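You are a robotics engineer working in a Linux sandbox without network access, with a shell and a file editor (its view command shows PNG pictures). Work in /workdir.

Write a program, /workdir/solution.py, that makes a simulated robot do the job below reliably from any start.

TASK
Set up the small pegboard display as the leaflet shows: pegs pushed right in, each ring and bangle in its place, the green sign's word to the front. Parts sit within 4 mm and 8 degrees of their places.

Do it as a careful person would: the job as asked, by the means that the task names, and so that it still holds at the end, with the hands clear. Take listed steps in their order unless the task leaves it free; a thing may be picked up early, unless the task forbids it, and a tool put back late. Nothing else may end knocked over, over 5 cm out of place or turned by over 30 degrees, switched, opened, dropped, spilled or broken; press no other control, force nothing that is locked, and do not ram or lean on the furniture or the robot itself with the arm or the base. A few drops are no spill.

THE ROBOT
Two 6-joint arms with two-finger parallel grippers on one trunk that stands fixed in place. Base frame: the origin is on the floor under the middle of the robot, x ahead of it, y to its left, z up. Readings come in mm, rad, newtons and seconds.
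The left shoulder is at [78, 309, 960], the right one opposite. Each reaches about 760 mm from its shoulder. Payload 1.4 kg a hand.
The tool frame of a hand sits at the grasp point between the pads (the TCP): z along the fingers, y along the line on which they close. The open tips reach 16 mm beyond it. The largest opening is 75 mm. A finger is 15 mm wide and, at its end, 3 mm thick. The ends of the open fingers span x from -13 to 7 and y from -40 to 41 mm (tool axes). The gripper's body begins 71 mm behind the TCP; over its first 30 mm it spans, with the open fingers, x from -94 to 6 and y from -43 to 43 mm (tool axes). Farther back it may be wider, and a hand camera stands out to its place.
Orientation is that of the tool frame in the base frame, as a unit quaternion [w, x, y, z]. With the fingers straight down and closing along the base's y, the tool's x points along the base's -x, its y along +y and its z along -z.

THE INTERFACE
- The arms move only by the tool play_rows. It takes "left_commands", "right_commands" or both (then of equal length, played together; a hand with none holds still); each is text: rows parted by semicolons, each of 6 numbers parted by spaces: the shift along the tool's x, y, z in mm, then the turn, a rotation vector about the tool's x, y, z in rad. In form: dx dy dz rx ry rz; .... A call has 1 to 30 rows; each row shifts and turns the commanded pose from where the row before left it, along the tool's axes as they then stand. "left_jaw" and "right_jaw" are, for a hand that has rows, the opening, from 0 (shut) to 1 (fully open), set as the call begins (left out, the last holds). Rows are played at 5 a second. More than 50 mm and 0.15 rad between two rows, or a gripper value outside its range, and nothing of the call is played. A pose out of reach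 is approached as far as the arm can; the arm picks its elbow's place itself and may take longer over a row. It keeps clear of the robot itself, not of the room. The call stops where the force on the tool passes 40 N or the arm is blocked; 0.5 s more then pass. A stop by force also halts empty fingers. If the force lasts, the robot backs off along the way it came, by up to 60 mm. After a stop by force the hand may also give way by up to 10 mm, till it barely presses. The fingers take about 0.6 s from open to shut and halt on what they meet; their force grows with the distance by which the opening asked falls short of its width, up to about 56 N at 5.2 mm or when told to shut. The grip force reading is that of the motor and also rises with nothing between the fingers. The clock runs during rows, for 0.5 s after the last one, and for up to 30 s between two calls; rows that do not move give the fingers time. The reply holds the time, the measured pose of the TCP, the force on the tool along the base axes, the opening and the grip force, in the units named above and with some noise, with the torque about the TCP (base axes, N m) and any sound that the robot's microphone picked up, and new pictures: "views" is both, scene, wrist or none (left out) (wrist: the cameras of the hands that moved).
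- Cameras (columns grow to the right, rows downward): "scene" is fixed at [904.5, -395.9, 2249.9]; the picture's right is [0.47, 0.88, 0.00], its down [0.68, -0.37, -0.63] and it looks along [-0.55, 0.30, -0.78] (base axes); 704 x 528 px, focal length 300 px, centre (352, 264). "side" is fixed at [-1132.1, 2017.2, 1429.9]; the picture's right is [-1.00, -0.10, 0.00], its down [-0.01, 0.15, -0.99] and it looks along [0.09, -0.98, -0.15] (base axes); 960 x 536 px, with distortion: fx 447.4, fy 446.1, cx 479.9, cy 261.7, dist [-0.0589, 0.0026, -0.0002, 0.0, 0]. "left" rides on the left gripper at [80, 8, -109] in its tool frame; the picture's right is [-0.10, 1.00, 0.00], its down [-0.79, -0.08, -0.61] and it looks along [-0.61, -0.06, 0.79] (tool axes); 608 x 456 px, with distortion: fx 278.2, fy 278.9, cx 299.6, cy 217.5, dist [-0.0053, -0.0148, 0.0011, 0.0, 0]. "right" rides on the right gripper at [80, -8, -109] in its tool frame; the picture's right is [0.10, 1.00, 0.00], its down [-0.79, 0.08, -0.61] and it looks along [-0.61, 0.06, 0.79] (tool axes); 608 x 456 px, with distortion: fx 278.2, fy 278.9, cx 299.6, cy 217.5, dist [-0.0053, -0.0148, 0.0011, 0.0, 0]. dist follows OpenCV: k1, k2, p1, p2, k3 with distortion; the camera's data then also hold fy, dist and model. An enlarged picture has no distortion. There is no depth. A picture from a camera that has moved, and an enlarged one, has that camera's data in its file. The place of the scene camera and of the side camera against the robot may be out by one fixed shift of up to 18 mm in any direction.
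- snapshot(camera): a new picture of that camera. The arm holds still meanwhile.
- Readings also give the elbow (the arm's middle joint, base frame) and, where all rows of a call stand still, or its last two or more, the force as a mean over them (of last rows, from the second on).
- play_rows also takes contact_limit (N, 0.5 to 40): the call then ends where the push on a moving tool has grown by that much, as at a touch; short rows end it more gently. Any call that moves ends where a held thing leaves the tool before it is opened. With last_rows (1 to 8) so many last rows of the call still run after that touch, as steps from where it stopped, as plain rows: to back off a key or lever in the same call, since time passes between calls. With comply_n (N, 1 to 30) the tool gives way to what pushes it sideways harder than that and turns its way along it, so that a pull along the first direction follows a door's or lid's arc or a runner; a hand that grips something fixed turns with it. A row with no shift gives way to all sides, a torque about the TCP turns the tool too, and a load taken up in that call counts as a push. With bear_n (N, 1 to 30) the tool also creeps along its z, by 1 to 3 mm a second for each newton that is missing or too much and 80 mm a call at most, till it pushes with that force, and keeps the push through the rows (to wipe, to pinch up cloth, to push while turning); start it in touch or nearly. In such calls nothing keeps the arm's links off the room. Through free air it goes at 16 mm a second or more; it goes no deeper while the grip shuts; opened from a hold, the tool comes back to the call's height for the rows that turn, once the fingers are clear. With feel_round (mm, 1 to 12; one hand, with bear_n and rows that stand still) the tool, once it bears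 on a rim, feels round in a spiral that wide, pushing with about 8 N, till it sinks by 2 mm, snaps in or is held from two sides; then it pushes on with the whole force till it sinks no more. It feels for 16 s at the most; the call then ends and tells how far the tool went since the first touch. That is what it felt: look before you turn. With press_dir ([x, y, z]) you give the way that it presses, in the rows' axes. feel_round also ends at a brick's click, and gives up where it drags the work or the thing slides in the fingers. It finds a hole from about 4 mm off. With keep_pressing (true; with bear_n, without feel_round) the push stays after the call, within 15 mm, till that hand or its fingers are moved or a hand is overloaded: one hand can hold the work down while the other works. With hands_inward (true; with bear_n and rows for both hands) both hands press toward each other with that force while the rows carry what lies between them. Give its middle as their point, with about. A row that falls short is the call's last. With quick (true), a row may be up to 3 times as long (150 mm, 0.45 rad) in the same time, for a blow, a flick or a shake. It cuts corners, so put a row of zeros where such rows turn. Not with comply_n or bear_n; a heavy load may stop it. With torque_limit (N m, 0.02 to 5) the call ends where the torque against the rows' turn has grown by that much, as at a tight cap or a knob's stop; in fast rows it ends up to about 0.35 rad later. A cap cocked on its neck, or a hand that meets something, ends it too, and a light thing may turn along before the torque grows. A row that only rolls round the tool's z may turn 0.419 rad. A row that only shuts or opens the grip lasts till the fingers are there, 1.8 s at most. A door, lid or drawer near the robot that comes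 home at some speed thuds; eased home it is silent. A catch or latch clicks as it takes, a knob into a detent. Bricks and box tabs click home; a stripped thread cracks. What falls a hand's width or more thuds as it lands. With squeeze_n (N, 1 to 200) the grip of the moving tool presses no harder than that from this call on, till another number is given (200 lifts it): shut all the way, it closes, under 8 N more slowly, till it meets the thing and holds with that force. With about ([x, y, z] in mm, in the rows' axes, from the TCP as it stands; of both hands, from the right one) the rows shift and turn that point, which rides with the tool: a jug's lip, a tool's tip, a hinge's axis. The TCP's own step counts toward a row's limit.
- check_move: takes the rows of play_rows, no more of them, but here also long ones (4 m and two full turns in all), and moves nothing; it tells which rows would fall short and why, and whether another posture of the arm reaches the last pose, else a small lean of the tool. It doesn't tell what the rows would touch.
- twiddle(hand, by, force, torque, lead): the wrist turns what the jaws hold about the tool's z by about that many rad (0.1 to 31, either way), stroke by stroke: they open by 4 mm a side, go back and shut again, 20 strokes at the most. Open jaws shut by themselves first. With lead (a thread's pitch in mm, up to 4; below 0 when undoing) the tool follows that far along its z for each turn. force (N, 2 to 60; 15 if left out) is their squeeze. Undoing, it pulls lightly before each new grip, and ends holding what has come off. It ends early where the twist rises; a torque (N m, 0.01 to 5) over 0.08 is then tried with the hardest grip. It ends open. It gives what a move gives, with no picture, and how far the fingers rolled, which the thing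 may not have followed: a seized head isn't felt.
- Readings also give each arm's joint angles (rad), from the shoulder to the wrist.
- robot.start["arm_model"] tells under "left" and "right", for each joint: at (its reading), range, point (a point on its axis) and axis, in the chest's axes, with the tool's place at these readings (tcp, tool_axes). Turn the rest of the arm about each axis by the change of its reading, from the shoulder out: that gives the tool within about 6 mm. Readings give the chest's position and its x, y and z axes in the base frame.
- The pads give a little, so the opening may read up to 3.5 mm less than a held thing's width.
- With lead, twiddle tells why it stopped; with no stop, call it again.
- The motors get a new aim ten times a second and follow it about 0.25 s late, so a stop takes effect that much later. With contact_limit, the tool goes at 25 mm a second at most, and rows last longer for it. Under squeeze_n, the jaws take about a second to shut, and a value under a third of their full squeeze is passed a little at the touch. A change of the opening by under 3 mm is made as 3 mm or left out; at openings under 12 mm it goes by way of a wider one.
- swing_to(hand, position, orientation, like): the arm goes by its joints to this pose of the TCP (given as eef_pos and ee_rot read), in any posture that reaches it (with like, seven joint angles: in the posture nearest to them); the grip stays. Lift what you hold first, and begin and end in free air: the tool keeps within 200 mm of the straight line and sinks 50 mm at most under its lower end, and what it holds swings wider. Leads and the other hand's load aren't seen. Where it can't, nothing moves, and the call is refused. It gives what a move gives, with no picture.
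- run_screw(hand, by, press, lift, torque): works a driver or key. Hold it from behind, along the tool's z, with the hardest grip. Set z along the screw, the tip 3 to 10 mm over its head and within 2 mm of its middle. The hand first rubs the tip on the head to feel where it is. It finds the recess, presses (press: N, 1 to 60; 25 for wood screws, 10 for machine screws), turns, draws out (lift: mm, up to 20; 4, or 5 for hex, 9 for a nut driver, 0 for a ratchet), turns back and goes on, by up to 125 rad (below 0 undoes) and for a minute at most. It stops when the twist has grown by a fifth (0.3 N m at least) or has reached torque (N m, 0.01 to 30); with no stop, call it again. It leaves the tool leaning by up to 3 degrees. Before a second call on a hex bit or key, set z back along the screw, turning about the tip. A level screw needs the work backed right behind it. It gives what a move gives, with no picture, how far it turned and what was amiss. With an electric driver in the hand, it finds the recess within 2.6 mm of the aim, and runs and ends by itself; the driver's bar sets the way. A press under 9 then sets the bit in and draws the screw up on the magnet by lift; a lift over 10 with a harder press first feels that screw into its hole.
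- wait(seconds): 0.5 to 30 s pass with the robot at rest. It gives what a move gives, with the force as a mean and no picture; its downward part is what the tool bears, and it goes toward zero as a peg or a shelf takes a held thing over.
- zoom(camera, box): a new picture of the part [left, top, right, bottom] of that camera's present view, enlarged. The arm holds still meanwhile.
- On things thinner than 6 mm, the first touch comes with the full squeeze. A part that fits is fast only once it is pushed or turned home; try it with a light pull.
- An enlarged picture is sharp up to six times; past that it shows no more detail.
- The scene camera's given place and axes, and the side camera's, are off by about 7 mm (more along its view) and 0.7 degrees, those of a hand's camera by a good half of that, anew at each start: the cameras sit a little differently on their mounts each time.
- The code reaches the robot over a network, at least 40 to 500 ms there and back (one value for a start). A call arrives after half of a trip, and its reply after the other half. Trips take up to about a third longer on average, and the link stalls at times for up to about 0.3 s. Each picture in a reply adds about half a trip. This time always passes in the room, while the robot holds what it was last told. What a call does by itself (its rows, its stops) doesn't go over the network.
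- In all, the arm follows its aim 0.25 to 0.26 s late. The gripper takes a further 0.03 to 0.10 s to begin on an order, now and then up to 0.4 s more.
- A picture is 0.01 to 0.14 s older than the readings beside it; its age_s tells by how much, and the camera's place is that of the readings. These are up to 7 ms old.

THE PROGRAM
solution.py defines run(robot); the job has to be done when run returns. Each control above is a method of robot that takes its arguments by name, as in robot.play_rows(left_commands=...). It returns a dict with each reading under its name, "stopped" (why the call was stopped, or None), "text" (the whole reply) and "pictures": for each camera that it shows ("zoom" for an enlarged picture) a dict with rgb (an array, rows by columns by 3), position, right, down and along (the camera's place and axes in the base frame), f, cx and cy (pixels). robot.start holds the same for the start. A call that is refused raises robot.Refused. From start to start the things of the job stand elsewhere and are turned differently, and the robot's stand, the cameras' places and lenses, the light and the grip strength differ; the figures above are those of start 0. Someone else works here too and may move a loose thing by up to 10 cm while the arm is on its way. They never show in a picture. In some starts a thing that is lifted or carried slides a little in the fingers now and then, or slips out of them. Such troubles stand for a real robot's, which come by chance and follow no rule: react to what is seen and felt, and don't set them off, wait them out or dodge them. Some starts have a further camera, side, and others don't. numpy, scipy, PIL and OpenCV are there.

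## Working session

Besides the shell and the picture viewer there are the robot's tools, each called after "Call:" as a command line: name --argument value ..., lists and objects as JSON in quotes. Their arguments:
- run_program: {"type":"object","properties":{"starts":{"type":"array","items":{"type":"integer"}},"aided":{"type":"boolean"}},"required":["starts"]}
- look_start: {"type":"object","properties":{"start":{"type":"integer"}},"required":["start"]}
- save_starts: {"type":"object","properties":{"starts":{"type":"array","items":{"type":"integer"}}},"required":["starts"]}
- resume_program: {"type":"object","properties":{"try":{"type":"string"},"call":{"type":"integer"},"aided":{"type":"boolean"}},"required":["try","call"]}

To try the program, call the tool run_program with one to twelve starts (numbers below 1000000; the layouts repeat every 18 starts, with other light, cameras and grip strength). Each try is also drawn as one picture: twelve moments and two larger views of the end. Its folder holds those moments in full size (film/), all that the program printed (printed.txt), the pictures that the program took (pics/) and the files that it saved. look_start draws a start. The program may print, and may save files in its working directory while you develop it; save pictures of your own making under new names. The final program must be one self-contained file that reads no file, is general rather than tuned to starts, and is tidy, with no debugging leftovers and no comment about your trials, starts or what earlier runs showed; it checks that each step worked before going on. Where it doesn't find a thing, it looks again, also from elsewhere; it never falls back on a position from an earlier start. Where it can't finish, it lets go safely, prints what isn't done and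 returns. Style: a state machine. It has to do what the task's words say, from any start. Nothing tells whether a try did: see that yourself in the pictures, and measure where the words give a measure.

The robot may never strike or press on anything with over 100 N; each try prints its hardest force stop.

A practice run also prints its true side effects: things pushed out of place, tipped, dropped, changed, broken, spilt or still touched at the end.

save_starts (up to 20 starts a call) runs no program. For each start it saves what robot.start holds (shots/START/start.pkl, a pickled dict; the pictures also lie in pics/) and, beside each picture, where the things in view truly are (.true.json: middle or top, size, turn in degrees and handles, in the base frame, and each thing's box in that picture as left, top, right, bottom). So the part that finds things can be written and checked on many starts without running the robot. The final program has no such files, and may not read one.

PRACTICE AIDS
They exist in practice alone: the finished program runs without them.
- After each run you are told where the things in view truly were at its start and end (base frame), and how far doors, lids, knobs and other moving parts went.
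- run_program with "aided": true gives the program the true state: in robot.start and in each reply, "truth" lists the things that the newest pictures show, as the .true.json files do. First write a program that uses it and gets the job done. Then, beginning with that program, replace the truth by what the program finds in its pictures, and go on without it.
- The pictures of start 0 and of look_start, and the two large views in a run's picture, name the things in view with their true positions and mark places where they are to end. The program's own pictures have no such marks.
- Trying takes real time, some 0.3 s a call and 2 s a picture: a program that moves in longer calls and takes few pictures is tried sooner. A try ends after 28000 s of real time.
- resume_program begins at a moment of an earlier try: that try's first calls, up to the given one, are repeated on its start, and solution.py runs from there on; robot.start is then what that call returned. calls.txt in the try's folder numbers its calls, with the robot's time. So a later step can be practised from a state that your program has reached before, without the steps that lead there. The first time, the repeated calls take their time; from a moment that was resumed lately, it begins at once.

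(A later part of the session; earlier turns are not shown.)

```bash
cd /workdir; cat dev/job.py; cat tmp/dry.py tmp/ow.py tmp/res.sh tmp/show.sh
```

```text
from act import *
from contextlib import suppress
from enum import Enum, auto
#BEGIN


# ---------------------------------------------------------------- the job

SURVEY = {
    "right": [[-0.34, -0.23, 2.52, 0.54, 0.75, 1.67], [0.59, 0.58, 1.29, 0.74, 1.14, 1.46],
              [1.01, 0.34, 1.33, 1.12, 1.49, 0.37], [0.29, 0.54, 1.17, 1.2, 1.81, -0.19],
              [0.88, 0.69, 0.84, 1.11, 1.96, -1.36], [0.56, 0.32, 1.38, 1.26, 2.06, -1.69],
              [1.35, -0.16, 2.02, 1.26, 2.31, -1.6], [1.34, -0.8, 2.34, 0.92, 2.13, -1.59],
              [1.1, 0.21, 2.22, 0.79, 2.3, -1.15], [1.24, 0.33, 2.3, -0.3, 2.42, -1.72],
              [0.72, 0.09, 2.54, -0.3, 2.03, -1.58], [0.4, -0.3, 2.2, 0.6, 1.57, 0.0]],
    "left": [[0.39, -0.24, 2.05, 0.85, 2.32, -1.57], [0.22, 0.09, 1.68, 1.29, 2.26, -1.71],
             [-0.62, 0.72, 0.9, 0.99, 1.86, -1.77], [-0.85, 0.55, 1.0, 1.27, 1.69, 0.12],
             [-0.16, 0.28, 1.16, 1.33, 1.53, 0.3], [-1.4, 0.34, 1.31, 1.33, 1.03, 1.41],
             [-0.87, 0.57, 1.12, 0.8, 1.27, 1.72], [-1.3, 0.21, 1.67, 1.27, 0.93, 1.53],
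             [-1.12, 0.48, 2.11, -0.05, 0.72, 1.59], [-1.4, 0.1, 2.35, -0.2, 1.0, 1.3],
             [-1.32, -0.5, 2.25, 1.13, 0.77, 1.6], [-0.7, -0.5, 2.0, 0.9, 1.57, 0.0]]}
# Until the bench has been seen, the arms keep out of where low things, the board and the leaflet may stand.
UNSEEN = [Box(shift(665, 0, 750), (535, 1000, 50)), Box(shift(515, 325, 845), (315, 175, 145)),
          Box(shift(885, 0, 840), (315, 1000, 140))]
PATIENCE = 8


def parked(arm):
    return np.array([0.6 * arm.sign, -0.6, 1.9, 1.2, np.pi / 2, 0])


class Goal:
    """Where a thing is to go: its final pose on another thing, or a pose at which it rests on the bench."""

    def __init__(self, thing, host, local):
        self.thing, self.host, self.local, self.final = thing, host, local, host is not None
        self.placed, self.done, self.troubles, self.picks = False, False, 0, 0

    @property
    def place(self):
        return self.local if self.host is None else self.host.pose @ self.local

    def station(self, board):
        return destination(self.thing, self.place, board) if self.final else lying(self.thing, self.place)

    def misfit(self):
        """Distance (mm) and angle (degrees) of the thing from its place."""
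        off = inv(self.place) @ self.thing.pose
        if isinstance(self.thing.shape, Turned):
            angle = np.degrees(np.arccos(min(abs(off[2, 2]) if self.thing.shape.bore else off[2, 2], 1)))
        else:
            angle = min(np.degrees(np.linalg.norm(log((off @ like)[:3, :3]))) for like in self.thing.likes())
        return np.linalg.norm(off[:3, 3]), angle


def leaflet(bench):
    """The steps of the leaflet in their order."""
    board, cones, rings = bench.board, bench.all("cone"), bench.all("ring")
    rings = min(rings, rings[::-1], key=lambda r: sum(np.sum((a.pose - b.pose)[:3, 3] ** 2) for a, b in zip(r, cones)))
    return ([Goal(board, bench.foot, SEAT)]
            + [Goal(peg, board, peg_place(hole)) for peg, hole in zip(bench.all("peg"), PEG_HOLES)]
            + [Goal(bench.shelf, board, SHELF_PLACE)]
            + [goal for ring, cone, recess in zip(rings, cones, RECESSES)
               for goal in (Goal(ring, cone, RING_PLACE), Goal(cone, bench.shelf, recess))]
            + [Goal(bangle, board, bangle_place(bangle.kind)) for bangle in bench.all("bangle")]
            + [Goal(bench.sign, board, SIGN_PLACE)])


class State(Enum):
    SURVEY = auto()
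    PREPARE = auto()
    SLIDE = auto()
    CHOOSE = auto()
    PICK = auto()
    CARRY = auto()
    HAND_OVER = auto()
    PLACE = auto()
    CHECK = auto()
    RECOVER = auto()
    SEARCH = auto()
    INSPECT = auto()
    FINISH = auto()


class Job:
    """The state machine. Each state is the method of its name and returns the next state."""

    def __init__(self, robot):
        self.arms = left, right = [Arm(robot, "left"), Arm(robot, "right")]
        left.other, right.other = right, left
        self.bench, self.steps = None, []
        self.step = self.goal = self.like = self.meeting = self.viewer = self.trouble = self.missing = None
        self.course, self.aside, self.prepared, self.slides = None, None, False, 0
        self.exits = {left: [], right: []}

    def run(self, state=State.SURVEY):
        while state is not None:
            state = self.enter(state)

    def enter(self, state):
        try:
            return getattr(self, state.name.lower())()
        except Trouble as trouble:
            print("%s: %s" % (state.name.lower(), trouble))
            self.trouble = trouble
            return None if state is State.FINISH else State.RECOVER

    # ------------------------------------------------------------ helpers of the states

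    def withdraw(self, arm):
        """Backs out of a tight place by the way that was noted on coming in."""
        exits, self.exits[arm] = self.exits[arm], []
        for T in exits:
            move(arm, T)

    def park(self, arm):
        self.withdraw(arm)
        if np.abs(arm.q - parked(arm)).max() > 0.15:
            arm.go(parked(arm), self.bench.solids())

    def travel(self, arm, goal):
        """Takes an arm, with what it holds, by a free way to a pose or posture."""
        held = next((t for t in self.bench.things if t.holder is arm), None)
        self.withdraw(arm)
        if not any(t.holder is arm.other for t in self.bench.things):
            self.park(arm.other)
        upright = held.local[:3, 2] if held and held.kind in ("cone", "board") else None
        arm.go(goal, self.bench.solids(), 20.0 if held is self.bench.board else 35.0, upright=upright)

    def planned_board(self):
        """The pose that the board has or will have in the foot."""
        if self.bench.board.carrier is self.bench.foot:
            return self.bench.board.pose
        return (self.bench.foot.pose if self.course is None else standing(self.course[-1])) @ SEAT

    def later(self, thing):
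        """The solids that will be there when a thing's turn comes."""
        bench, F = self.bench, self.planned_board() @ inv(SEAT)
        order = [bench.foot] + [step.thing for step in self.steps]
        mounted = [(t, T) for t, T in [(bench.foot, F)] + display(bench, F) if order.index(t) < order.index(thing)]
        return [s for t, T in mounted for s in t.solids(T)] + bench.solids(thing, *(t for t, _ in mounted))

    def transfer(self):
        thing = self.step.thing
        if self.aside is None:
            return Transfer(self.bench, self.arms, thing, self.step.station(self.planned_board()))
        B = self.planned_board()
        T = next((T for t, T in display(self.bench, B @ inv(SEAT)) if t is thing), self.step.place)
        return Transfer(self.bench, self.arms, thing, destination(thing, T, B), self.later(thing))

    def approach(self, arm, thing, grip, station, like):
        """Brings the open hand round a thing, looking at it on the way; tells whether it had stayed in its place."""
        self.withdraw(arm)
        arm.escape(self.bench.solids())
        arm.grip(grip.opening, rows=2)
        for hover in (1, 0):
            before, stops = thing.pose, station().backed(station().poses[like] @ grip.pose)
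            if hover:
                self.travel(arm, stops[hover])
            else:
                move(arm, stops[hover])
            self.exits[arm] = list(stops[1:])
            if not sight(self.bench, thing, [picture(arm, around(thing, 40 if hover else 15))]):
                raise Lost(thing)
            if np.linalg.norm(thing.pose[:3, 3] - before[:3, 3]) > 7:
                return False
        tool = station().poses[like] @ grip.pose
        self.exits[arm] = list(station().backed(tool))
        back = unit(self.exits[arm][0][:3, 3] - tool[:3, 3])
        if thing.kind == "foot":
            close_in(arm, moved(tool, 8 * back), 2 * back)
            move(arm, tool, 4.0, learn=0)
        else:
            close_in(arm, tool, 3 * back)
        return True

    def inspect_hand(self, thing):
        """Measures how a thing sits in the hand. The board is too near the hand's camera for that."""
        view = picture(thing.holder, around(thing, 10))
        if not holds(thing.holder, thing.grip):
            raise Lost(thing)
        if thing is not self.bench.board and not sight(self.bench, thing, [view]):
            sight(self.bench, thing, [view], 14.0)
        bear(self.bench, thing)

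    def view_from(self, point, direction, distance, screens):
        """Brings the camera of an empty hand to see a point from about a direction; returns that arm."""
        free = [arm for arm in self.arms if not any(t.holder is arm for t in self.bench.things)]
        for arm in sorted(free, key=lambda a: np.linalg.norm(a.base[:3, 3] - point - distance * unit(direction))):
            q = vantage(arm, point, direction, distance, self.bench.solids(), screens)
            if q is not None:
                self.travel(arm, q)
                return arm
        raise Trouble("no camera gets the view that is needed")

    def watchers(self, arm, goal):
        """The hands whose cameras show a thing at its place; the other hand is brought there if it is needed."""
        if not goal.final or goal.thing.kind not in ("board", "sign"):
            return [arm]
        point = apply(goal.place, (0, 0, -60) if goal.thing.kind == "board" else (0, 0, -30))
        direction = goal.place[:3, :3] @ (-1, 0.4 * arm.other.sign, 0.5 if goal.thing.kind == "board" else 0.1)
        q = vantage(arm.other, point, direction, 290.0, self.bench.solids(), [])
        if q is None:
            raise Trouble("the other hand cannot see the %s" % goal.thing.kind)
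        arm.other.go(q, self.bench.solids())
        return [arm.other] + [arm] * (goal.thing.kind == "sign")

    def observe(self, viewer, goal):
        """Measures a thing near its place and the thing that it goes on, both in one picture."""
        thing, host, bench = goal.thing, goal.host, self.bench
        points = np.vstack([around(thing, 8), apply(goal.place, CORNERS * (thing.shape.half + 8))])
        if host is bench.board:
            points = np.vstack([points, apply(host.pose, CORNERS * [9, 55, 55] + goal.local[:3, 3] * [0, 1, 1])])
        view = picture(viewer, points)
        if thing.holder and not holds(thing.holder, thing.grip):
            raise Lost(thing)
        if host is bench.shelf:
            sight(bench, bench.board, [view])
        if host is not None and not sight(bench, host, [view]):
            raise Lost(host)
        if not sight(bench, thing, [view]) and not sight(bench, thing, [view], 14.0):
            raise Lost(thing)
        if thing.holder:
            bear(bench, thing)

    # ------------------------------------------------------------ the states

    def survey(self):
        left, right = self.arms
        left.follow([left.q - [0, 0.3, 0, 0, 0, 0]])
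        left.go(parked(left), UNSEEN)
        views = []
        for arm in (right, left):
            for q in SURVEY[arm.name]:
                arm.go(q, UNSEEN)
                views.append(picture(arm))
            arm.go(parked(arm), UNSEEN)
        calibrate(views)
        balance(views)
        self.bench = Bench([Thing(kind, T) for kind, T in inventory(views)], views)
        self.steps = leaflet(self.bench)
        for arm in self.arms:
            arm.postures = easy_postures(arm)
        return State.PREPARE

    def prepare(self):
        """Gets the foot to where the arms reach all of the display, and fetches what the display would shut in."""
        bench = self.bench
        self.step, self.aside = self.steps[0], None
        if awkwardness(bench, self.arms, bench.foot.pose) > 1.8 + 0.25 * self.slides:
            corners, blocking = foot_plan(bench, self.arms)
            self.course = np.vstack([corners[0]] + [sweep(a, b)[1:] for a, b in zip(corners, corners[1:])])
            if not blocking:
                return State.SLIDE
            thing, keep_out = blocking[0], [Box(F, FOOT.half + 10) for F in standing(self.course[::-2])]
        else:
            self.course, keep_out = None, []
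            thing = next((s.thing for s in self.steps if s.thing.kind != "board" and self.shut_in(s.thing)), None)
            if thing is None:
                self.prepared = True
                return State.CHOOSE
        self.step, self.aside = next(s for s in self.steps if s.thing is thing), keep_out
        return State.PICK

    def shut_in(self, thing):
        """Whether the hands will not get at a thing once the parts before it are mounted."""
        solids, (station, grips) = self.later(thing), source(self.bench, thing)
        costs = [min(rate(arm, grips, station, solids).min() for arm in self.arms)]
        if thing.kind == "cone":
            station = Station(thing.pose @ RING_PLACE @ thing.likes(), [45 * UP])
            costs.append(min(rate(arm, GRIPS["ring"], station, solids).min() for arm in self.arms))
        return max(costs) > 3.5

    def slide(self):
        bench, foot = self.bench, self.bench.foot
        self.slides += 1
        arm, grip, n = stroke(bench, self.arms, self.course)
        if arm is None:
            raise Trouble("no hand can slide the foot")
        if self.approach(arm, foot, grip, lambda: Station(foot.pose, [0 * UP]), 0):
            arm.grip(0)
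            if holds(arm, grip):
                drag(arm, foot, grip, self.course[:n])
            unload(arm)
            arm.grip(grip.opening)
            self.exits[arm] = [moved(arm.pose, d) for d in ABOVE]
            self.withdraw(arm)
            if not sight(bench, foot, [picture(arm)], 14.0):
                raise Lost(foot)
        return State.PREPARE

    def choose(self):
        if not self.prepared:
            return State.PREPARE
        self.step, self.aside = next((s for s in self.steps if not s.done), None), None
        return State.INSPECT if self.step is None else State.CHECK if self.step.placed else State.PICK

    def pick(self):
        bench, thing, plan = self.bench, self.step.thing, self.transfer()
        self.step.picks += 1
        if self.step.picks > 2 * PATIENCE:
            return State.FINISH
        cost, arm, grip, like = plan.pick() if self.aside is None else (np.inf, None, None, None)
        if arm is None:
            cost, arm, grip, like = plan.pick(plan.rests(self.aside))
        if arm is None:
            raise Trouble("no hand can take the %s" % thing.kind)
        if not self.approach(arm, thing, grip, lambda: source(bench, thing)[0], like):
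            return State.PICK
        station = source(bench, thing)[0]
        arm.grip(0)
        if not holds(arm, grip):
            arm.grip(grip.opening)
            raise Lost(thing)
        attach(bench, thing, station.poses[like], arm, grip)
        self.exits[arm] = [moved(arm.pose, d) for d in station.way]
        self.withdraw(arm)
        return State.CARRY

    def carry(self):
        """Measures how the thing sits in the hand and decides how it gets on from there."""
        thing, plan = self.step.thing, self.transfer()
        arm = thing.holder
        self.inspect_hand(thing)
        grip = Grip(inv(thing.local), thing.grip.opening, thing.grip.width, places=thing.grip.places)
        if self.aside is None:
            costs = plan.placing(arm, [grip])[0]
            if np.isfinite(costs.min()):
                self.goal, self.like = self.step, int(costs.argmin())
                return State.PLACE
            cost, *self.meeting = plan.handing(arm, grip)
            if np.isfinite(cost):
                return State.HAND_OVER
        rests = plan.rests(self.aside)
        costs = rate(arm, [grip], rests, plan.solids)[0]
        if np.isinf(costs.min()):
            raise Trouble("the %s cannot be set down" % thing.kind)
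        self.goal, self.like = Goal(thing, None, rests.poses[costs.argmin()]), 0
        return State.PLACE

    def hand_over(self):
        bench, thing, (posture, grip) = self.bench, self.step.thing, self.meeting
        giver, taker = thing.holder, thing.holder.other
        self.travel(giver, posture)
        self.inspect_hand(thing)
        tool = thing.pose @ grip.pose
        taker.grip(grip.opening, rows=2)
        self.travel(taker, tool @ shift(z=-55))
        self.exits[taker] = [tool @ shift(z=-55)]
        if not sight(bench, thing, [picture(taker, around(thing, 10))]):
            raise Lost(thing)
        tool = thing.pose @ grip.pose
        close_in(taker, tool, -3 * tool[:3, 2], 1.0)
        taker.grip(0)
        if not holds(taker, grip):
            taker.grip(grip.opening)
            raise Trouble("the other hand misses the %s" % thing.kind)
        opening, self.exits[taker] = thing.grip.opening, []
        attach(bench, thing, thing.pose, taker, grip)
        unload(giver)
        giver.grip(opening)
        self.exits[giver] = [giver.pose @ shift(z=-55)]
        self.park(giver)
        return State.CARRY

    def place(self):
        bench, goal, thing = self.bench, self.goal, self.goal.thing
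        arm = thing.holder

        def station():
            return goal.station(self.planned_board())

        def stops():
            return [moved(station().poses[self.like] @ inv(thing.local), d) for d in station().way]

        self.travel(arm, stops()[1])
        viewers = self.watchers(arm, goal)
        self.observe(viewers[0], goal)
        self.exits[arm] = stops()[1:]
        move(arm, stops()[0])
        for viewer in viewers:
            self.observe(viewer, goal)
        self.exits[arm] = stops()
        place = station().poses[self.like]
        if goal.final and thing is bench.board:
            seat_board(arm, thing, place)
        elif goal.final and thing is bench.sign:
            seat_sign(arm, thing, place)
        elif goal.final and thing.kind == "peg":
            seat_peg(bench, arm, thing, lambda: station().poses[self.like])
        else:
            lower(arm, thing, place, {"ring": 12.0, "shelf": 6.0}.get(thing.kind, 4.0) if goal.final else 4.0)
        unload(arm)
        arm.rest()
        thing.put(station().poses[self.like] if goal.final else thing.pose, goal.host)
        goal.placed = True
        self.exits[arm] = list(station().backed(arm.pose))
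        arm.grip(thing.grip.opening)
        if goal.final and thing.kind == "peg":
            press_peg(bench, arm, thing, thing.pose)
        self.withdraw(arm)
        if not goal.final:
            self.observe(arm, goal)
            return State.CHOOSE
        self.viewer = viewers[0]
        return State.CHECK

    def check(self):
        """Measures whether a thing that has been let go sits in its place."""
        step, viewer, self.viewer = self.step, self.viewer, None
        if viewer is None:
            direction = self.planned_board()[:3, :3] @ (-1, 0.5 * (-1) ** step.troubles, 0.6)
            viewer = self.view_from(step.place[:3, 3], direction, 220.0, self.bench.screens(step.thing, step.host))
        self.observe(viewer, step)
        distance, angle = step.misfit()
        step.done = step.placed = distance < 3.0 and angle < 6.0
        if not step.done:
            raise Trouble("the %s is off by %.1f mm and %.0f degrees" % (step.thing.kind, distance, angle))
        return State.CHOOSE

    def recover(self):
        """Backs out, and goes on from where the thing now is."""
        self.step.troubles += 1
        if self.step.troubles > PATIENCE:
            return State.FINISH
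        thing = self.step.thing
        arm = thing.holder
        if arm:
            arm.forces.pop("press", None)
            arm.rest(2)
            if not holds(arm, thing.grip):
                unload(arm)
                thing.put(thing.pose)
                self.trouble = Lost(thing)
        for arm in self.arms:
            self.withdraw(arm)
        if isinstance(self.trouble, Lost) and not self.trouble.thing.holder:
            self.missing = self.trouble.thing
            return State.SEARCH
        return State.CARRY if thing.holder else State.CHOOSE

    def search(self):
        bench = self.bench
        thing = bench.foot if self.missing.carrier is bench.foot else self.missing
        middle = np.r_[thing.pose[:2, 3], TABLE + 20]
        area = tuple(middle[[0, 0, 1, 1]] + np.array([-1, 1, -1, 1]) * (130 + thing.shape.half.max()))
        free = [arm for arm in self.arms if not any(t.holder is arm for t in bench.things)]
        arm, views = min(free, key=lambda a: np.linalg.norm(a.base[:3, 3] - middle)), []
        rise = 0.4 if thing is bench.board else 1
        for direction in ((-0.3, 0, 1), (-0.6, -0.7, rise), (-0.6, 0.7, rise), (0, -1, rise)):
            q = vantage(arm, middle, direction, 260.0, bench.solids(), bench.screens(thing))
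            if q is not None:
                self.travel(arm, q)
                views.append(picture(arm))
                if len(views) > 1 and relocate(bench, thing, views, area):
                    for step in self.steps:
                        step.placed &= step.thing is not thing
                        step.done &= step.thing is not thing and (step.host is not thing or thing is bench.foot)
                    self.prepared &= thing is not bench.foot or bench.board.carrier is not None
                    return State.CARRY if self.step.thing.holder else State.CHOOSE
        raise Lost(thing)

    def inspect(self):
        return State.FINISH

    def finish(self):
        """Sets down whatever is still held, takes the hands away and tells what is left undone."""
        for thing in [t for t in (self.bench.things if self.bench else []) if t.holder]:
            arm = thing.holder
            with suppress(Trouble):
                self.put_down(thing)
            arm.grip(thing.grip.opening)
        for arm in self.arms if self.bench else []:
            with suppress(Trouble):
                self.park(arm)
        for step in self.steps:
            if not step.done:
                print("not done: the %s is not in its place" % step.thing.kind)

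    def put_down(self, thing):
        arm, solids = thing.holder, self.bench.solids()
        spots = [T @ like for T in free_spots(thing, solids, self.bench.foot.pose) for like in thing.likes()]
        if spots:
            costs = rate(arm, [Grip(inv(thing.local), thing.grip.opening, 0)], Station(spots, [30 * UP]), solids)[0]
            if np.isfinite(costs.min()):
                self.travel(arm, moved(spots[costs.argmin()] @ inv(thing.local), 30 * UP))
                lower(arm, thing, spots[costs.argmin()], 4.0)
        thing.put(thing.pose)
        unload(arm)


def run(robot):
    Job(robot).run()
"dry run: ideal fake robot, perfect perception"
from ow import *
import job,act,core,traceback
from job import *
def send(s,commands,**o):
    COUNT[0]+=1
    commands=np.clip(commands,LOW+.004,HIGH-.004)
    s.rows(commands); q=commands[-1]; before=s.read
    r=q-s.bias-s.effort(q)/STIFFNESS; d=r-s.read; s.read=s.read+np.sign(d)*np.maximum(np.abs(d)-BAND,0)
    s.way=np.clip(s.way+(s.read-before)/.003,-1,1)
    if 'jaw' in o: s.gap=o['jaw']
    return True
COUNT=[0,0]
Arm.send=send
def pic(arm,points=None): COUNT[1]+=1
for m in(job,act): m.picture=pic; m.sight=lambda *a,**k:True
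def holds(arm,grip): arm.gap=grip.width; return True
job.holds=act.holds=holds
act.entered=lambda *a:True
class J(Job):
    def __init__(s,L):
        s.bench,s.arms,_=world(L); s.steps=leaflet(s.bench)
        s.step = s.goal = s.like = s.meeting = s.viewer = s.trouble = s.missing = None
        s.course, s.aside, s.prepared, s.slides = None, None, False, 0
        s.exits={a:[] for a in s.arms}; s.log=[]
        for a in s.arms: a.read=a.to_read(parked(a)); a.command=forward(a.stand,a.read)
    def enter(s,state):
        t=time.time()
        try: n=getattr(s,state.name.lower())()
        except Trouble as e:
            s.log.append('TROUBLE %s %s: %s @%s'%(state.name,s.step.thing.kind,e,[f.name for f in traceback.extract_tb(e.__traceback__)][1:])); pickle.dump((s.__dict__,state),open('dry%d.pkl'%L,'wb'))
            th=s.step.thing
            if s.aside is not None or state in(State.PREPARE,State.SLIDE): return None
            for a in s.arms: unload(a); s.exits[a]=[]; a.read=a.to_read(parked(a)); a.command=forward(a.stand,a.read)
            th.put(s.step.place,s.step.host); s.step.done=True; return State.CHOOSE
        th=s.step.thing if s.step else None
        if state is State.PICK and th.holder: s.log.append('| %s%s:%s%d'%('~' if s.aside is not None else '',th.kind,th.holder.name[0],GRIPS[th.family].index(th.grip)))
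        if state is State.HAND_OVER: s.log.append('>')
        if state is State.SLIDE: s.log.append('slide%s'%spot_of(s.bench.foot.pose).round().tolist())
        if state is State.PLACE and not s.goal.final: s.log.append('rest%s'%th.pose[:2,3].round().astype(int).tolist())
        if time.time()-t>8: s.log.append('(%s %.0fs)'%(state.name,time.time()-t))
        if len(s.log)>150: return None
        return n
for L in map(int,sys.argv[1:]):
    t0=time.time(); COUNT[:]=0,0; j=J(L)
    try: j.run(State.PREPARE)
    except Exception: traceback.print_exc()
    print('L%d'%L,' '.join(j.log).replace('TROUBLE','\n   TROUBLE'),COUNT,'%.0fs'%(time.time()-t0),flush=True)
"offline world"
from tr import *
from plan import *
def world(L):
    b,A,E=pickle.load(open('/workdir/tmp/w%d.pkl'%L,'rb'))
    for a in A: a.postures=easy_postures(a); a.read=park(a); a.way=np.zeros(6)
    for t in b.things: t.shape=KINDS[t.kind][0]
    return b,A,None
Arm.routes=0; Arm.synchronous=True
#!/bin/bash
# usage: res.sh folder call 'stop expression' ['before statement']
cat > /workdir/solution.py <<EOT
import sys; sys.path.insert(0,'/workdir/dev')
from dbg import *
def before(j):
    ${4:-pass}
def run(robot):
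    resume(robot,'$1',$2,lambda j,s: $3,before)
EOT
#!/bin/bash
# condensed log: show.sh RUN [from call]
awk -v c=${2:-0} -F'[][]' '$2>=c' /workdir/runs/$1/log.txt | grep -v "CARRY\|CHOOSE\|  grip\|  by " | sed 's/  */ /g; s/ sight//' | cut -c1-150
```

Call:
resume_program --try "048_start11" --call 596 --aided true

```text
start 11: the program ran to its end; ended at 1277 s after 121 calls; force stops 0; side effects: none; picture: runs/051_start11/film.png
truly, at the start (base frame, mm): display foot middle [450.0, 3.0, 757.0], turned -82.0 degrees; small pegboard middle [411.0, 299.0, 865.0], turned -1.0 degrees; display peg middle [274.0, 115.0, 759.0], turned -80.0 degrees; display peg middle [281.0, 77.0, 759.0], turned -80.0 degrees; display peg middle [287.0, 42.0, 759.0], turned -80.0 degrees; display peg middle [293.0, 6.0, 759.0], turned -80.0 degrees; display peg middle [299.0, -29.0, 759.0], turned -80.0 degrees; display peg middle [305.0, -65.0, 759.0], turned -80.0 degrees; ring shelf middle [329.0, 209.0, 748.0], turned 176.0 degrees; ring cone middle [557.0, -225.0, 764.0], turned -105.0 degrees; wide band ring middle [506.0, -228.0, 744.0], turned -66.0 degrees; ring cone middle [440.0, -259.0, 764.0], turned -94.0 degrees; wide band ring middle [421.0, -189.0, 744.0], turned -80.0 degrees; resin bangle middle [321.0, -277.0, 748.0], turned -101.0 degrees; resin bangle middle [210.0, -152.0, 748.0], turned -103.0 degrees; resin bangle middle [209.0, -289.0, 748.0], turned -86.0 degrees
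truly, at the end (base frame, mm): display foot middle [481.0, -16.0, 757.0], turned -76.0 degrees; small pegboard middle [489.0, -15.0, 864.0], turned -76.0 degrees; display peg middle [481.0, -109.0, 945.0], turned 102.0 degrees; display peg middle [481.0, -109.0, 855.0], turned 104.0 degrees; display peg middle [437.0, 65.0, 945.0], turned 105.0 degrees; display peg middle [459.0, -23.0, 810.0], turned 117.0 degrees; display peg middle [437.0, 65.0, 810.0], turned 115.0 degrees; display peg middle [459.0, -23.0, 945.0], turned 106.0 degrees; ring shelf middle [443.0, 20.0, 818.0], turned -76.0 degrees; ring cone middle [557.0, -225.0, 764.0], turned -105.0 degrees; wide band ring middle [452.0, -215.0, 744.0], turned -72.0 degrees; ring cone middle [335.0, -15.0, 751.0], turned -178.0 degrees; wide band ring middle [326.0, -25.0, 751.0], turned 136.0 degrees; resin bangle middle [321.0, -277.0, 748.0], turned -101.0 degrees; resin bangle middle [210.0, -152.0, 748.0], turned -103.0 degrees; resin bangle middle [209.0, -289.0, 748.0], turned -86.0 degrees
place: the cone is not where it was
place: the cone is not where it was
place: the cone is not where it was
place: the cone is not where it was
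place: the cone is not where it was
place: the cone is not where it was
place: the cone is not where it was
place: the cone is not where it was
place: the cone is not where it was
not done: the cone is not in its place
not done: the ring is not in its place
not done: the cone is not in its place
not done: the orange is not in its place
not done: the teal is not in its place
not done: the pink is not in its place
not done: the purple is not in its place
not done: the sign is not in its place
```

```bash
cd /workdir; bash tmp/show.sh 051_start11 | head -90; ls runs/051_start11 | head -60
```

```text
[596] PICK ring 0s
[604] ring sup 0.98 n 151 d [0.6 0.1 0.7] [-0.1 -0.1 0.1] err [0.7 0.4 0.2]
[607] ring sup 0.99 n 146 d [ 0.3 -0.3 -0.7] [-0.2 -0.3 0.1] err [ 1. 0.1 -0.4]
[609] settle 0.66 in 1
[614] ring held sup 0.97 n 69 d [-0.7 0.9 0.8] [ 0. -1.4 -0. ] err [ 2.3 0.2 -1.5]
[614] PLACE ring 19s
[617] cone sup 0.92 n 109 d [ 0.9 0.7 -0.3] [ 0.3 -0.3 -0.1] err [0.9 0.7 0.5]
[617] ring held sup 0.99 n 70 d [-0.1 0. 0.2] [ 0.1 -0.2 0. ] err [ 2.3 0.3 -2. ]
[620] cone sup 0.88 n 60 d [ 0.2 -0.5 -0. ] [ 0.1 -0. 0. ] err [1.1 0.1 0.5]
[620] ring held sup 0.96 n 71 d [-0.1 -0. 0.1] [-0.1 0. 0. ] err [ 2. 0.1 -1.5]
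[625] settle 0.58 in 4
[630] CHECK ring 34s
[632] cone sup 0.84 n 80 d [-1. -0.4 0.3] [-0.3 -0.1 -0.1] err [ 1.1 -0.3 0.8]
[632] ring sup 0.83 n 115 d [0.7 0. 2.7] [0.3 1.4 0. ] err [ 1.8 -0.3 -1. ]
[632] misfit 2.8 mm 1.4 deg [0.72 0.01 2.72]
[632] PICK cone 35s
[636] cone sup 0.97 n 73 d [-1.1 0.9 -0.5] [ 0. -0. 0.] err [-0.1 0.6 0.2]
[639] cone sup 1.00 n 114 d [ 1.9 0.4 -0.9] [ 0. -0.1 -0. ] err [ 1.8 1. -0.6]
[641] settle 0.96 in 1
[646] cone held sup 0.97 n 80 d [-0.5 1.3 0. ] [-1.1 -0. 0.8] err [ 1.5 1. -0. ]
[646] HAND_OVER cone 60s
[649] cone held sup 0.93 n 81 d [-0.1 -0.1 0.3] [-0.2 0.1 0.2] err [-0.2 0.9 0.4]
[653] cone held sup 0.71 n 97 d [ 0.8 -1. -0.4] [ 0.3 -0.3 -0.3] err [1.1 0.4 0.4]
[657] settle 0.71 in 3
[663] cone held FAILED sup 0.06 n 71 d [ 0.4 0.4 -0.1] [-0.2 -0.3 0.8] err [0.6 0.7 0.1]
[663] cone held FAILED sup 0.06 n 71 d [ 0.4 0.4 -0.2] [-0.2 -0.2 0.6] err [0.5 0.7 0.1]
[663] PLACE cone 93s
[666] board sup 0.92 n 119 d [-0.5 0.9 0.1] [ 0.1 -0.2 0. ] err [-0.5 -0.1 -1.1]
[666] shelf sup 0.96 n 99 d [1.3 0.3 0. ] [ 1.4 -6.3 -0.1] err [1.5 0.4 1. ]
[666] cone held FAILED sup 0.18 n 72 d [0.4 0.4 0. ] [-0.1 -0.1 0.4] err [ 0.2 0.1 -0.1]
[666] cone held FAILED sup 0.18 n 72 d [0.4 0.4 0. ] [-0.1 -0.1 0.4] err [ 0.2 0.1 -0.1]
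[666] TROUBLE the cone is not where it was ['place', 'observe']
[666] RECOVER cone 99s
[669] cone held FAILED sup 0.18 n 72 d [0.4 0.4 0. ] [-0.1 -0.1 0.4] err [ 0.4 -0.1 -0. ]
[669] cone held FAILED sup 0.18 n 72 d [ 0.4 0.4 -0. ] [-0.1 -0.2 0.4] err [ 0.3 -0.1 -0. ]
[669] PLACE cone 103s
[672] board sup 0.83 n 126 d [1.7 0.9 0.4] [-0.2 0. 0.1] err [ 1.2 0.8 -0.7]
[672] shelf sup 1.00 n 95 d [-1.2 -0.9 -1.6] [-0.9 3.9 0. ] err [ 1.9 0.2 -0.4]
[672] cone held FAILED sup 0.06 n 71 d [ 0.5 0.3 -0. ] [-0. -0.1 0.2] err [ 1.3 1.1 -0.2]
[672] cone held FAILED sup 0.06 n 72 d [0.4 0.4 0.1] [-0.1 -0.2 0.3] err [ 1.3 1.1 -0.2]
[672] TROUBLE the cone is not where it was ['place', 'observe']
[672] RECOVER cone 108s
[675] cone held FAILED sup 0.06 n 71 d [0.4 0.4 0.1] [-0.1 -0.4 0.4] err [ 0.8 0.7 -0.2]
[675] cone held FAILED sup 0.06 n 71 d [0.4 0.4 0.1] [-0.1 -0.4 0.4] err [ 0.8 0.7 -0.2]
[675] PLACE cone 112s
[678] board sup 0.85 n 103 d [-1. -0.7 0. ] [ 0. -0. -0.1] err [ 0.2 0.1 -0.7]
[678] shelf sup 0.98 n 105 d [ 0.1 0.2 -0.1] [0. 0.1 0. ] err [ 1. -0.2 -0.5]
[678] cone held FAILED sup 0.06 n 71 d [0.4 0.4 0.2] [-0.2 -0.3 0.6] err [0.8 0.2 0.1]
[678] cone held FAILED sup 0.06 n 71 d [0.4 0.4 0.2] [-0.1 -0.4 0.5] err [0.8 0.2 0.1]
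[678] TROUBLE the cone is not where it was ['place', 'observe']
[678] RECOVER cone 117s
[681] cone held FAILED sup 0.06 n 71 d [0.3 0.5 0.1] [-0.2 -0. 0.9] err [0.5 0.7 0.3]
[681] cone held FAILED sup 0.06 n 70 d [0.3 0.5 0.1] [-0.2 -0.1 0.9] err [0.5 0.6 0.3]
[681] PLACE cone 120s
[684] board sup 0.87 n 114 d [ 0.1 0.2 -0.2] [0. 0. 0.1] err [ 0.3 0.4 -1. ]
[684] shelf sup 0.98 n 108 d [-0.2 0.1 -0. ] [-0. -0.2 0.1] err [ 0.9 0.1 -0.7]
[684] cone held FAILED sup 0.06 n 71 d [0.3 0.5 0.1] [-0.2 -0. 0.7] err [1.2 0.7 0.2]
[684] cone held FAILED sup 0.06 n 71 d [0.3 0.5 0.2] [-0.2 -0. 0.7] err [1.2 0.7 0.2]
[684] TROUBLE the cone is not where it was ['place', 'observe']
[684] RECOVER cone 124s
[687] cone held FAILED sup 0.06 n 72 d [0.4 0.4 0.1] [-0.1 -0.4 0.5] err [ 0.8 -0. 0.1]
[687] cone held FAILED sup 0.06 n 72 d [0.4 0.5 0.1] [-0.1 -0.4 0.6] err [ 0.8 -0. 0.1]
[687] PLACE cone 127s
[690] board sup 0.90 n 122 d [ 0.4 -0.2 0.3] [-0. -0. -0.] err [ 0.7 0.2 -0.7]
[690] shelf sup 0.99 n 114 d [-0.1 0. -0.1] [-0. 0.1 0. ] err [ 1.3 -0. -0.5]
[690] cone held FAILED sup 0.06 n 72 d [0.3 0.5 0. ] [-0.2 0.4 0.7] err [1.3 0.4 0.2]
[690] cone held FAILED sup 0.06 n 72 d [0.3 0.5 0. ] [-0.2 0.4 0.7] err [1.3 0.4 0.2]
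[690] TROUBLE the cone is not where it was ['place', 'observe']
[690] RECOVER cone 131s
[693] cone held FAILED sup 0.06 n 72 d [0.3 0.5 0.1] [-0.2 -0.1 0.7] err [1.3 0.3 0.2]
[693] cone held FAILED sup 0.06 n 72 d [0.4 0.5 0. ] [-0.2 -0.1 0.7] err [1.2 0.3 0.2]
[693] PLACE cone 134s
[696] board sup 0.85 n 109 d [-0.4 -0. -0.2] [ 0. 0. -0.] err [ 0.3 0.1 -0.9]
[696] shelf sup 0.98 n 109 d [ 0.1 -0. 0. ] [ 0. 0. -0.] err [ 1. -0.1 -0.6]
[696] cone held FAILED sup 0.06 n 70 d [0.3 0.5 0.2] [-0.2 -0.2 0.8] err [ 1.3 0.3 -0.3]
[696] cone held FAILED sup 0.06 n 71 d [0.3 0.5 0.2] [-0.2 -0.2 0.8] err [ 1.3 0.3 -0.3]
[696] TROUBLE the cone is not where it was ['place', 'observe']
[696] RECOVER cone 138s
[699] cone held FAILED sup 0.06 n 72 d [0.4 0.5 0. ] [-0.2 -0. 0.7] err [ 1. 0.2 -0.5]
[699] cone held FAILED sup 0.06 n 72 d [0.4 0.5 0. ] [-0.1 0. 0.6] err [ 1. 0.2 -0.5]
[699] PLACE cone 141s
[702] board sup 0.91 n 127 d [-0.2 -0.5 -0.2] [ 0. -0. -0.1] err [ 0.1 -0.4 -1.1]
[702] shelf sup 0.99 n 110 d [-0.1 0. -0.1] [-0. 0.1 0. ] err [ 0.8 -0.5 -0.9]
[702] cone held FAILED sup 0.06 n 71 d [0.3 0.4 0.2] [-0.2 -0.2 0.9] err [ 0.8 -0.2 0.2]
[702] cone held FAILED sup 0.06 n 71 d [0.3 0.4 0.2] [-0.2 -0.3 0.9] err [ 0.8 -0.2 0.2]
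[702] TROUBLE the cone is not where it was ['place', 'observe']
[702] RECOVER cone 145s
[705] cone held FAILED sup 0.06 n 72 d [0.4 0.5 0.1] [-0.2 -0.2 0.9] err [1. 0.4 0.2]
[705] cone held FAILED sup 0.06 n 72 d [0.4 0.4 0.1] [-0.1 -0.5 0.4] err [1. 0.2 0.2]
[705] PLACE cone 148s
calls.txt
film
film.png
log.pkl
log.txt
marks
pics
printed.txt
s0604.jpg
s0607.jpg
s0614.jpg
s0617.jpg
s0620.jpg
s0632.jpg
s0636.jpg
s0639.jpg
s0646.jpg
s0649.jpg
s0653.jpg
s0663.jpg
s0666.jpg
s0669.jpg
s0672.jpg
s0675.jpg
s0678.jpg
s0681.jpg
s0684.jpg
s0687.jpg
s0690.jpg
s0693.jpg
s0696.jpg
s0699.jpg
s0702.jpg
s0705.jpg
s0708.jpg
s0711.jpg
s0714.jpg
sights
solution.py
static.pkl
```

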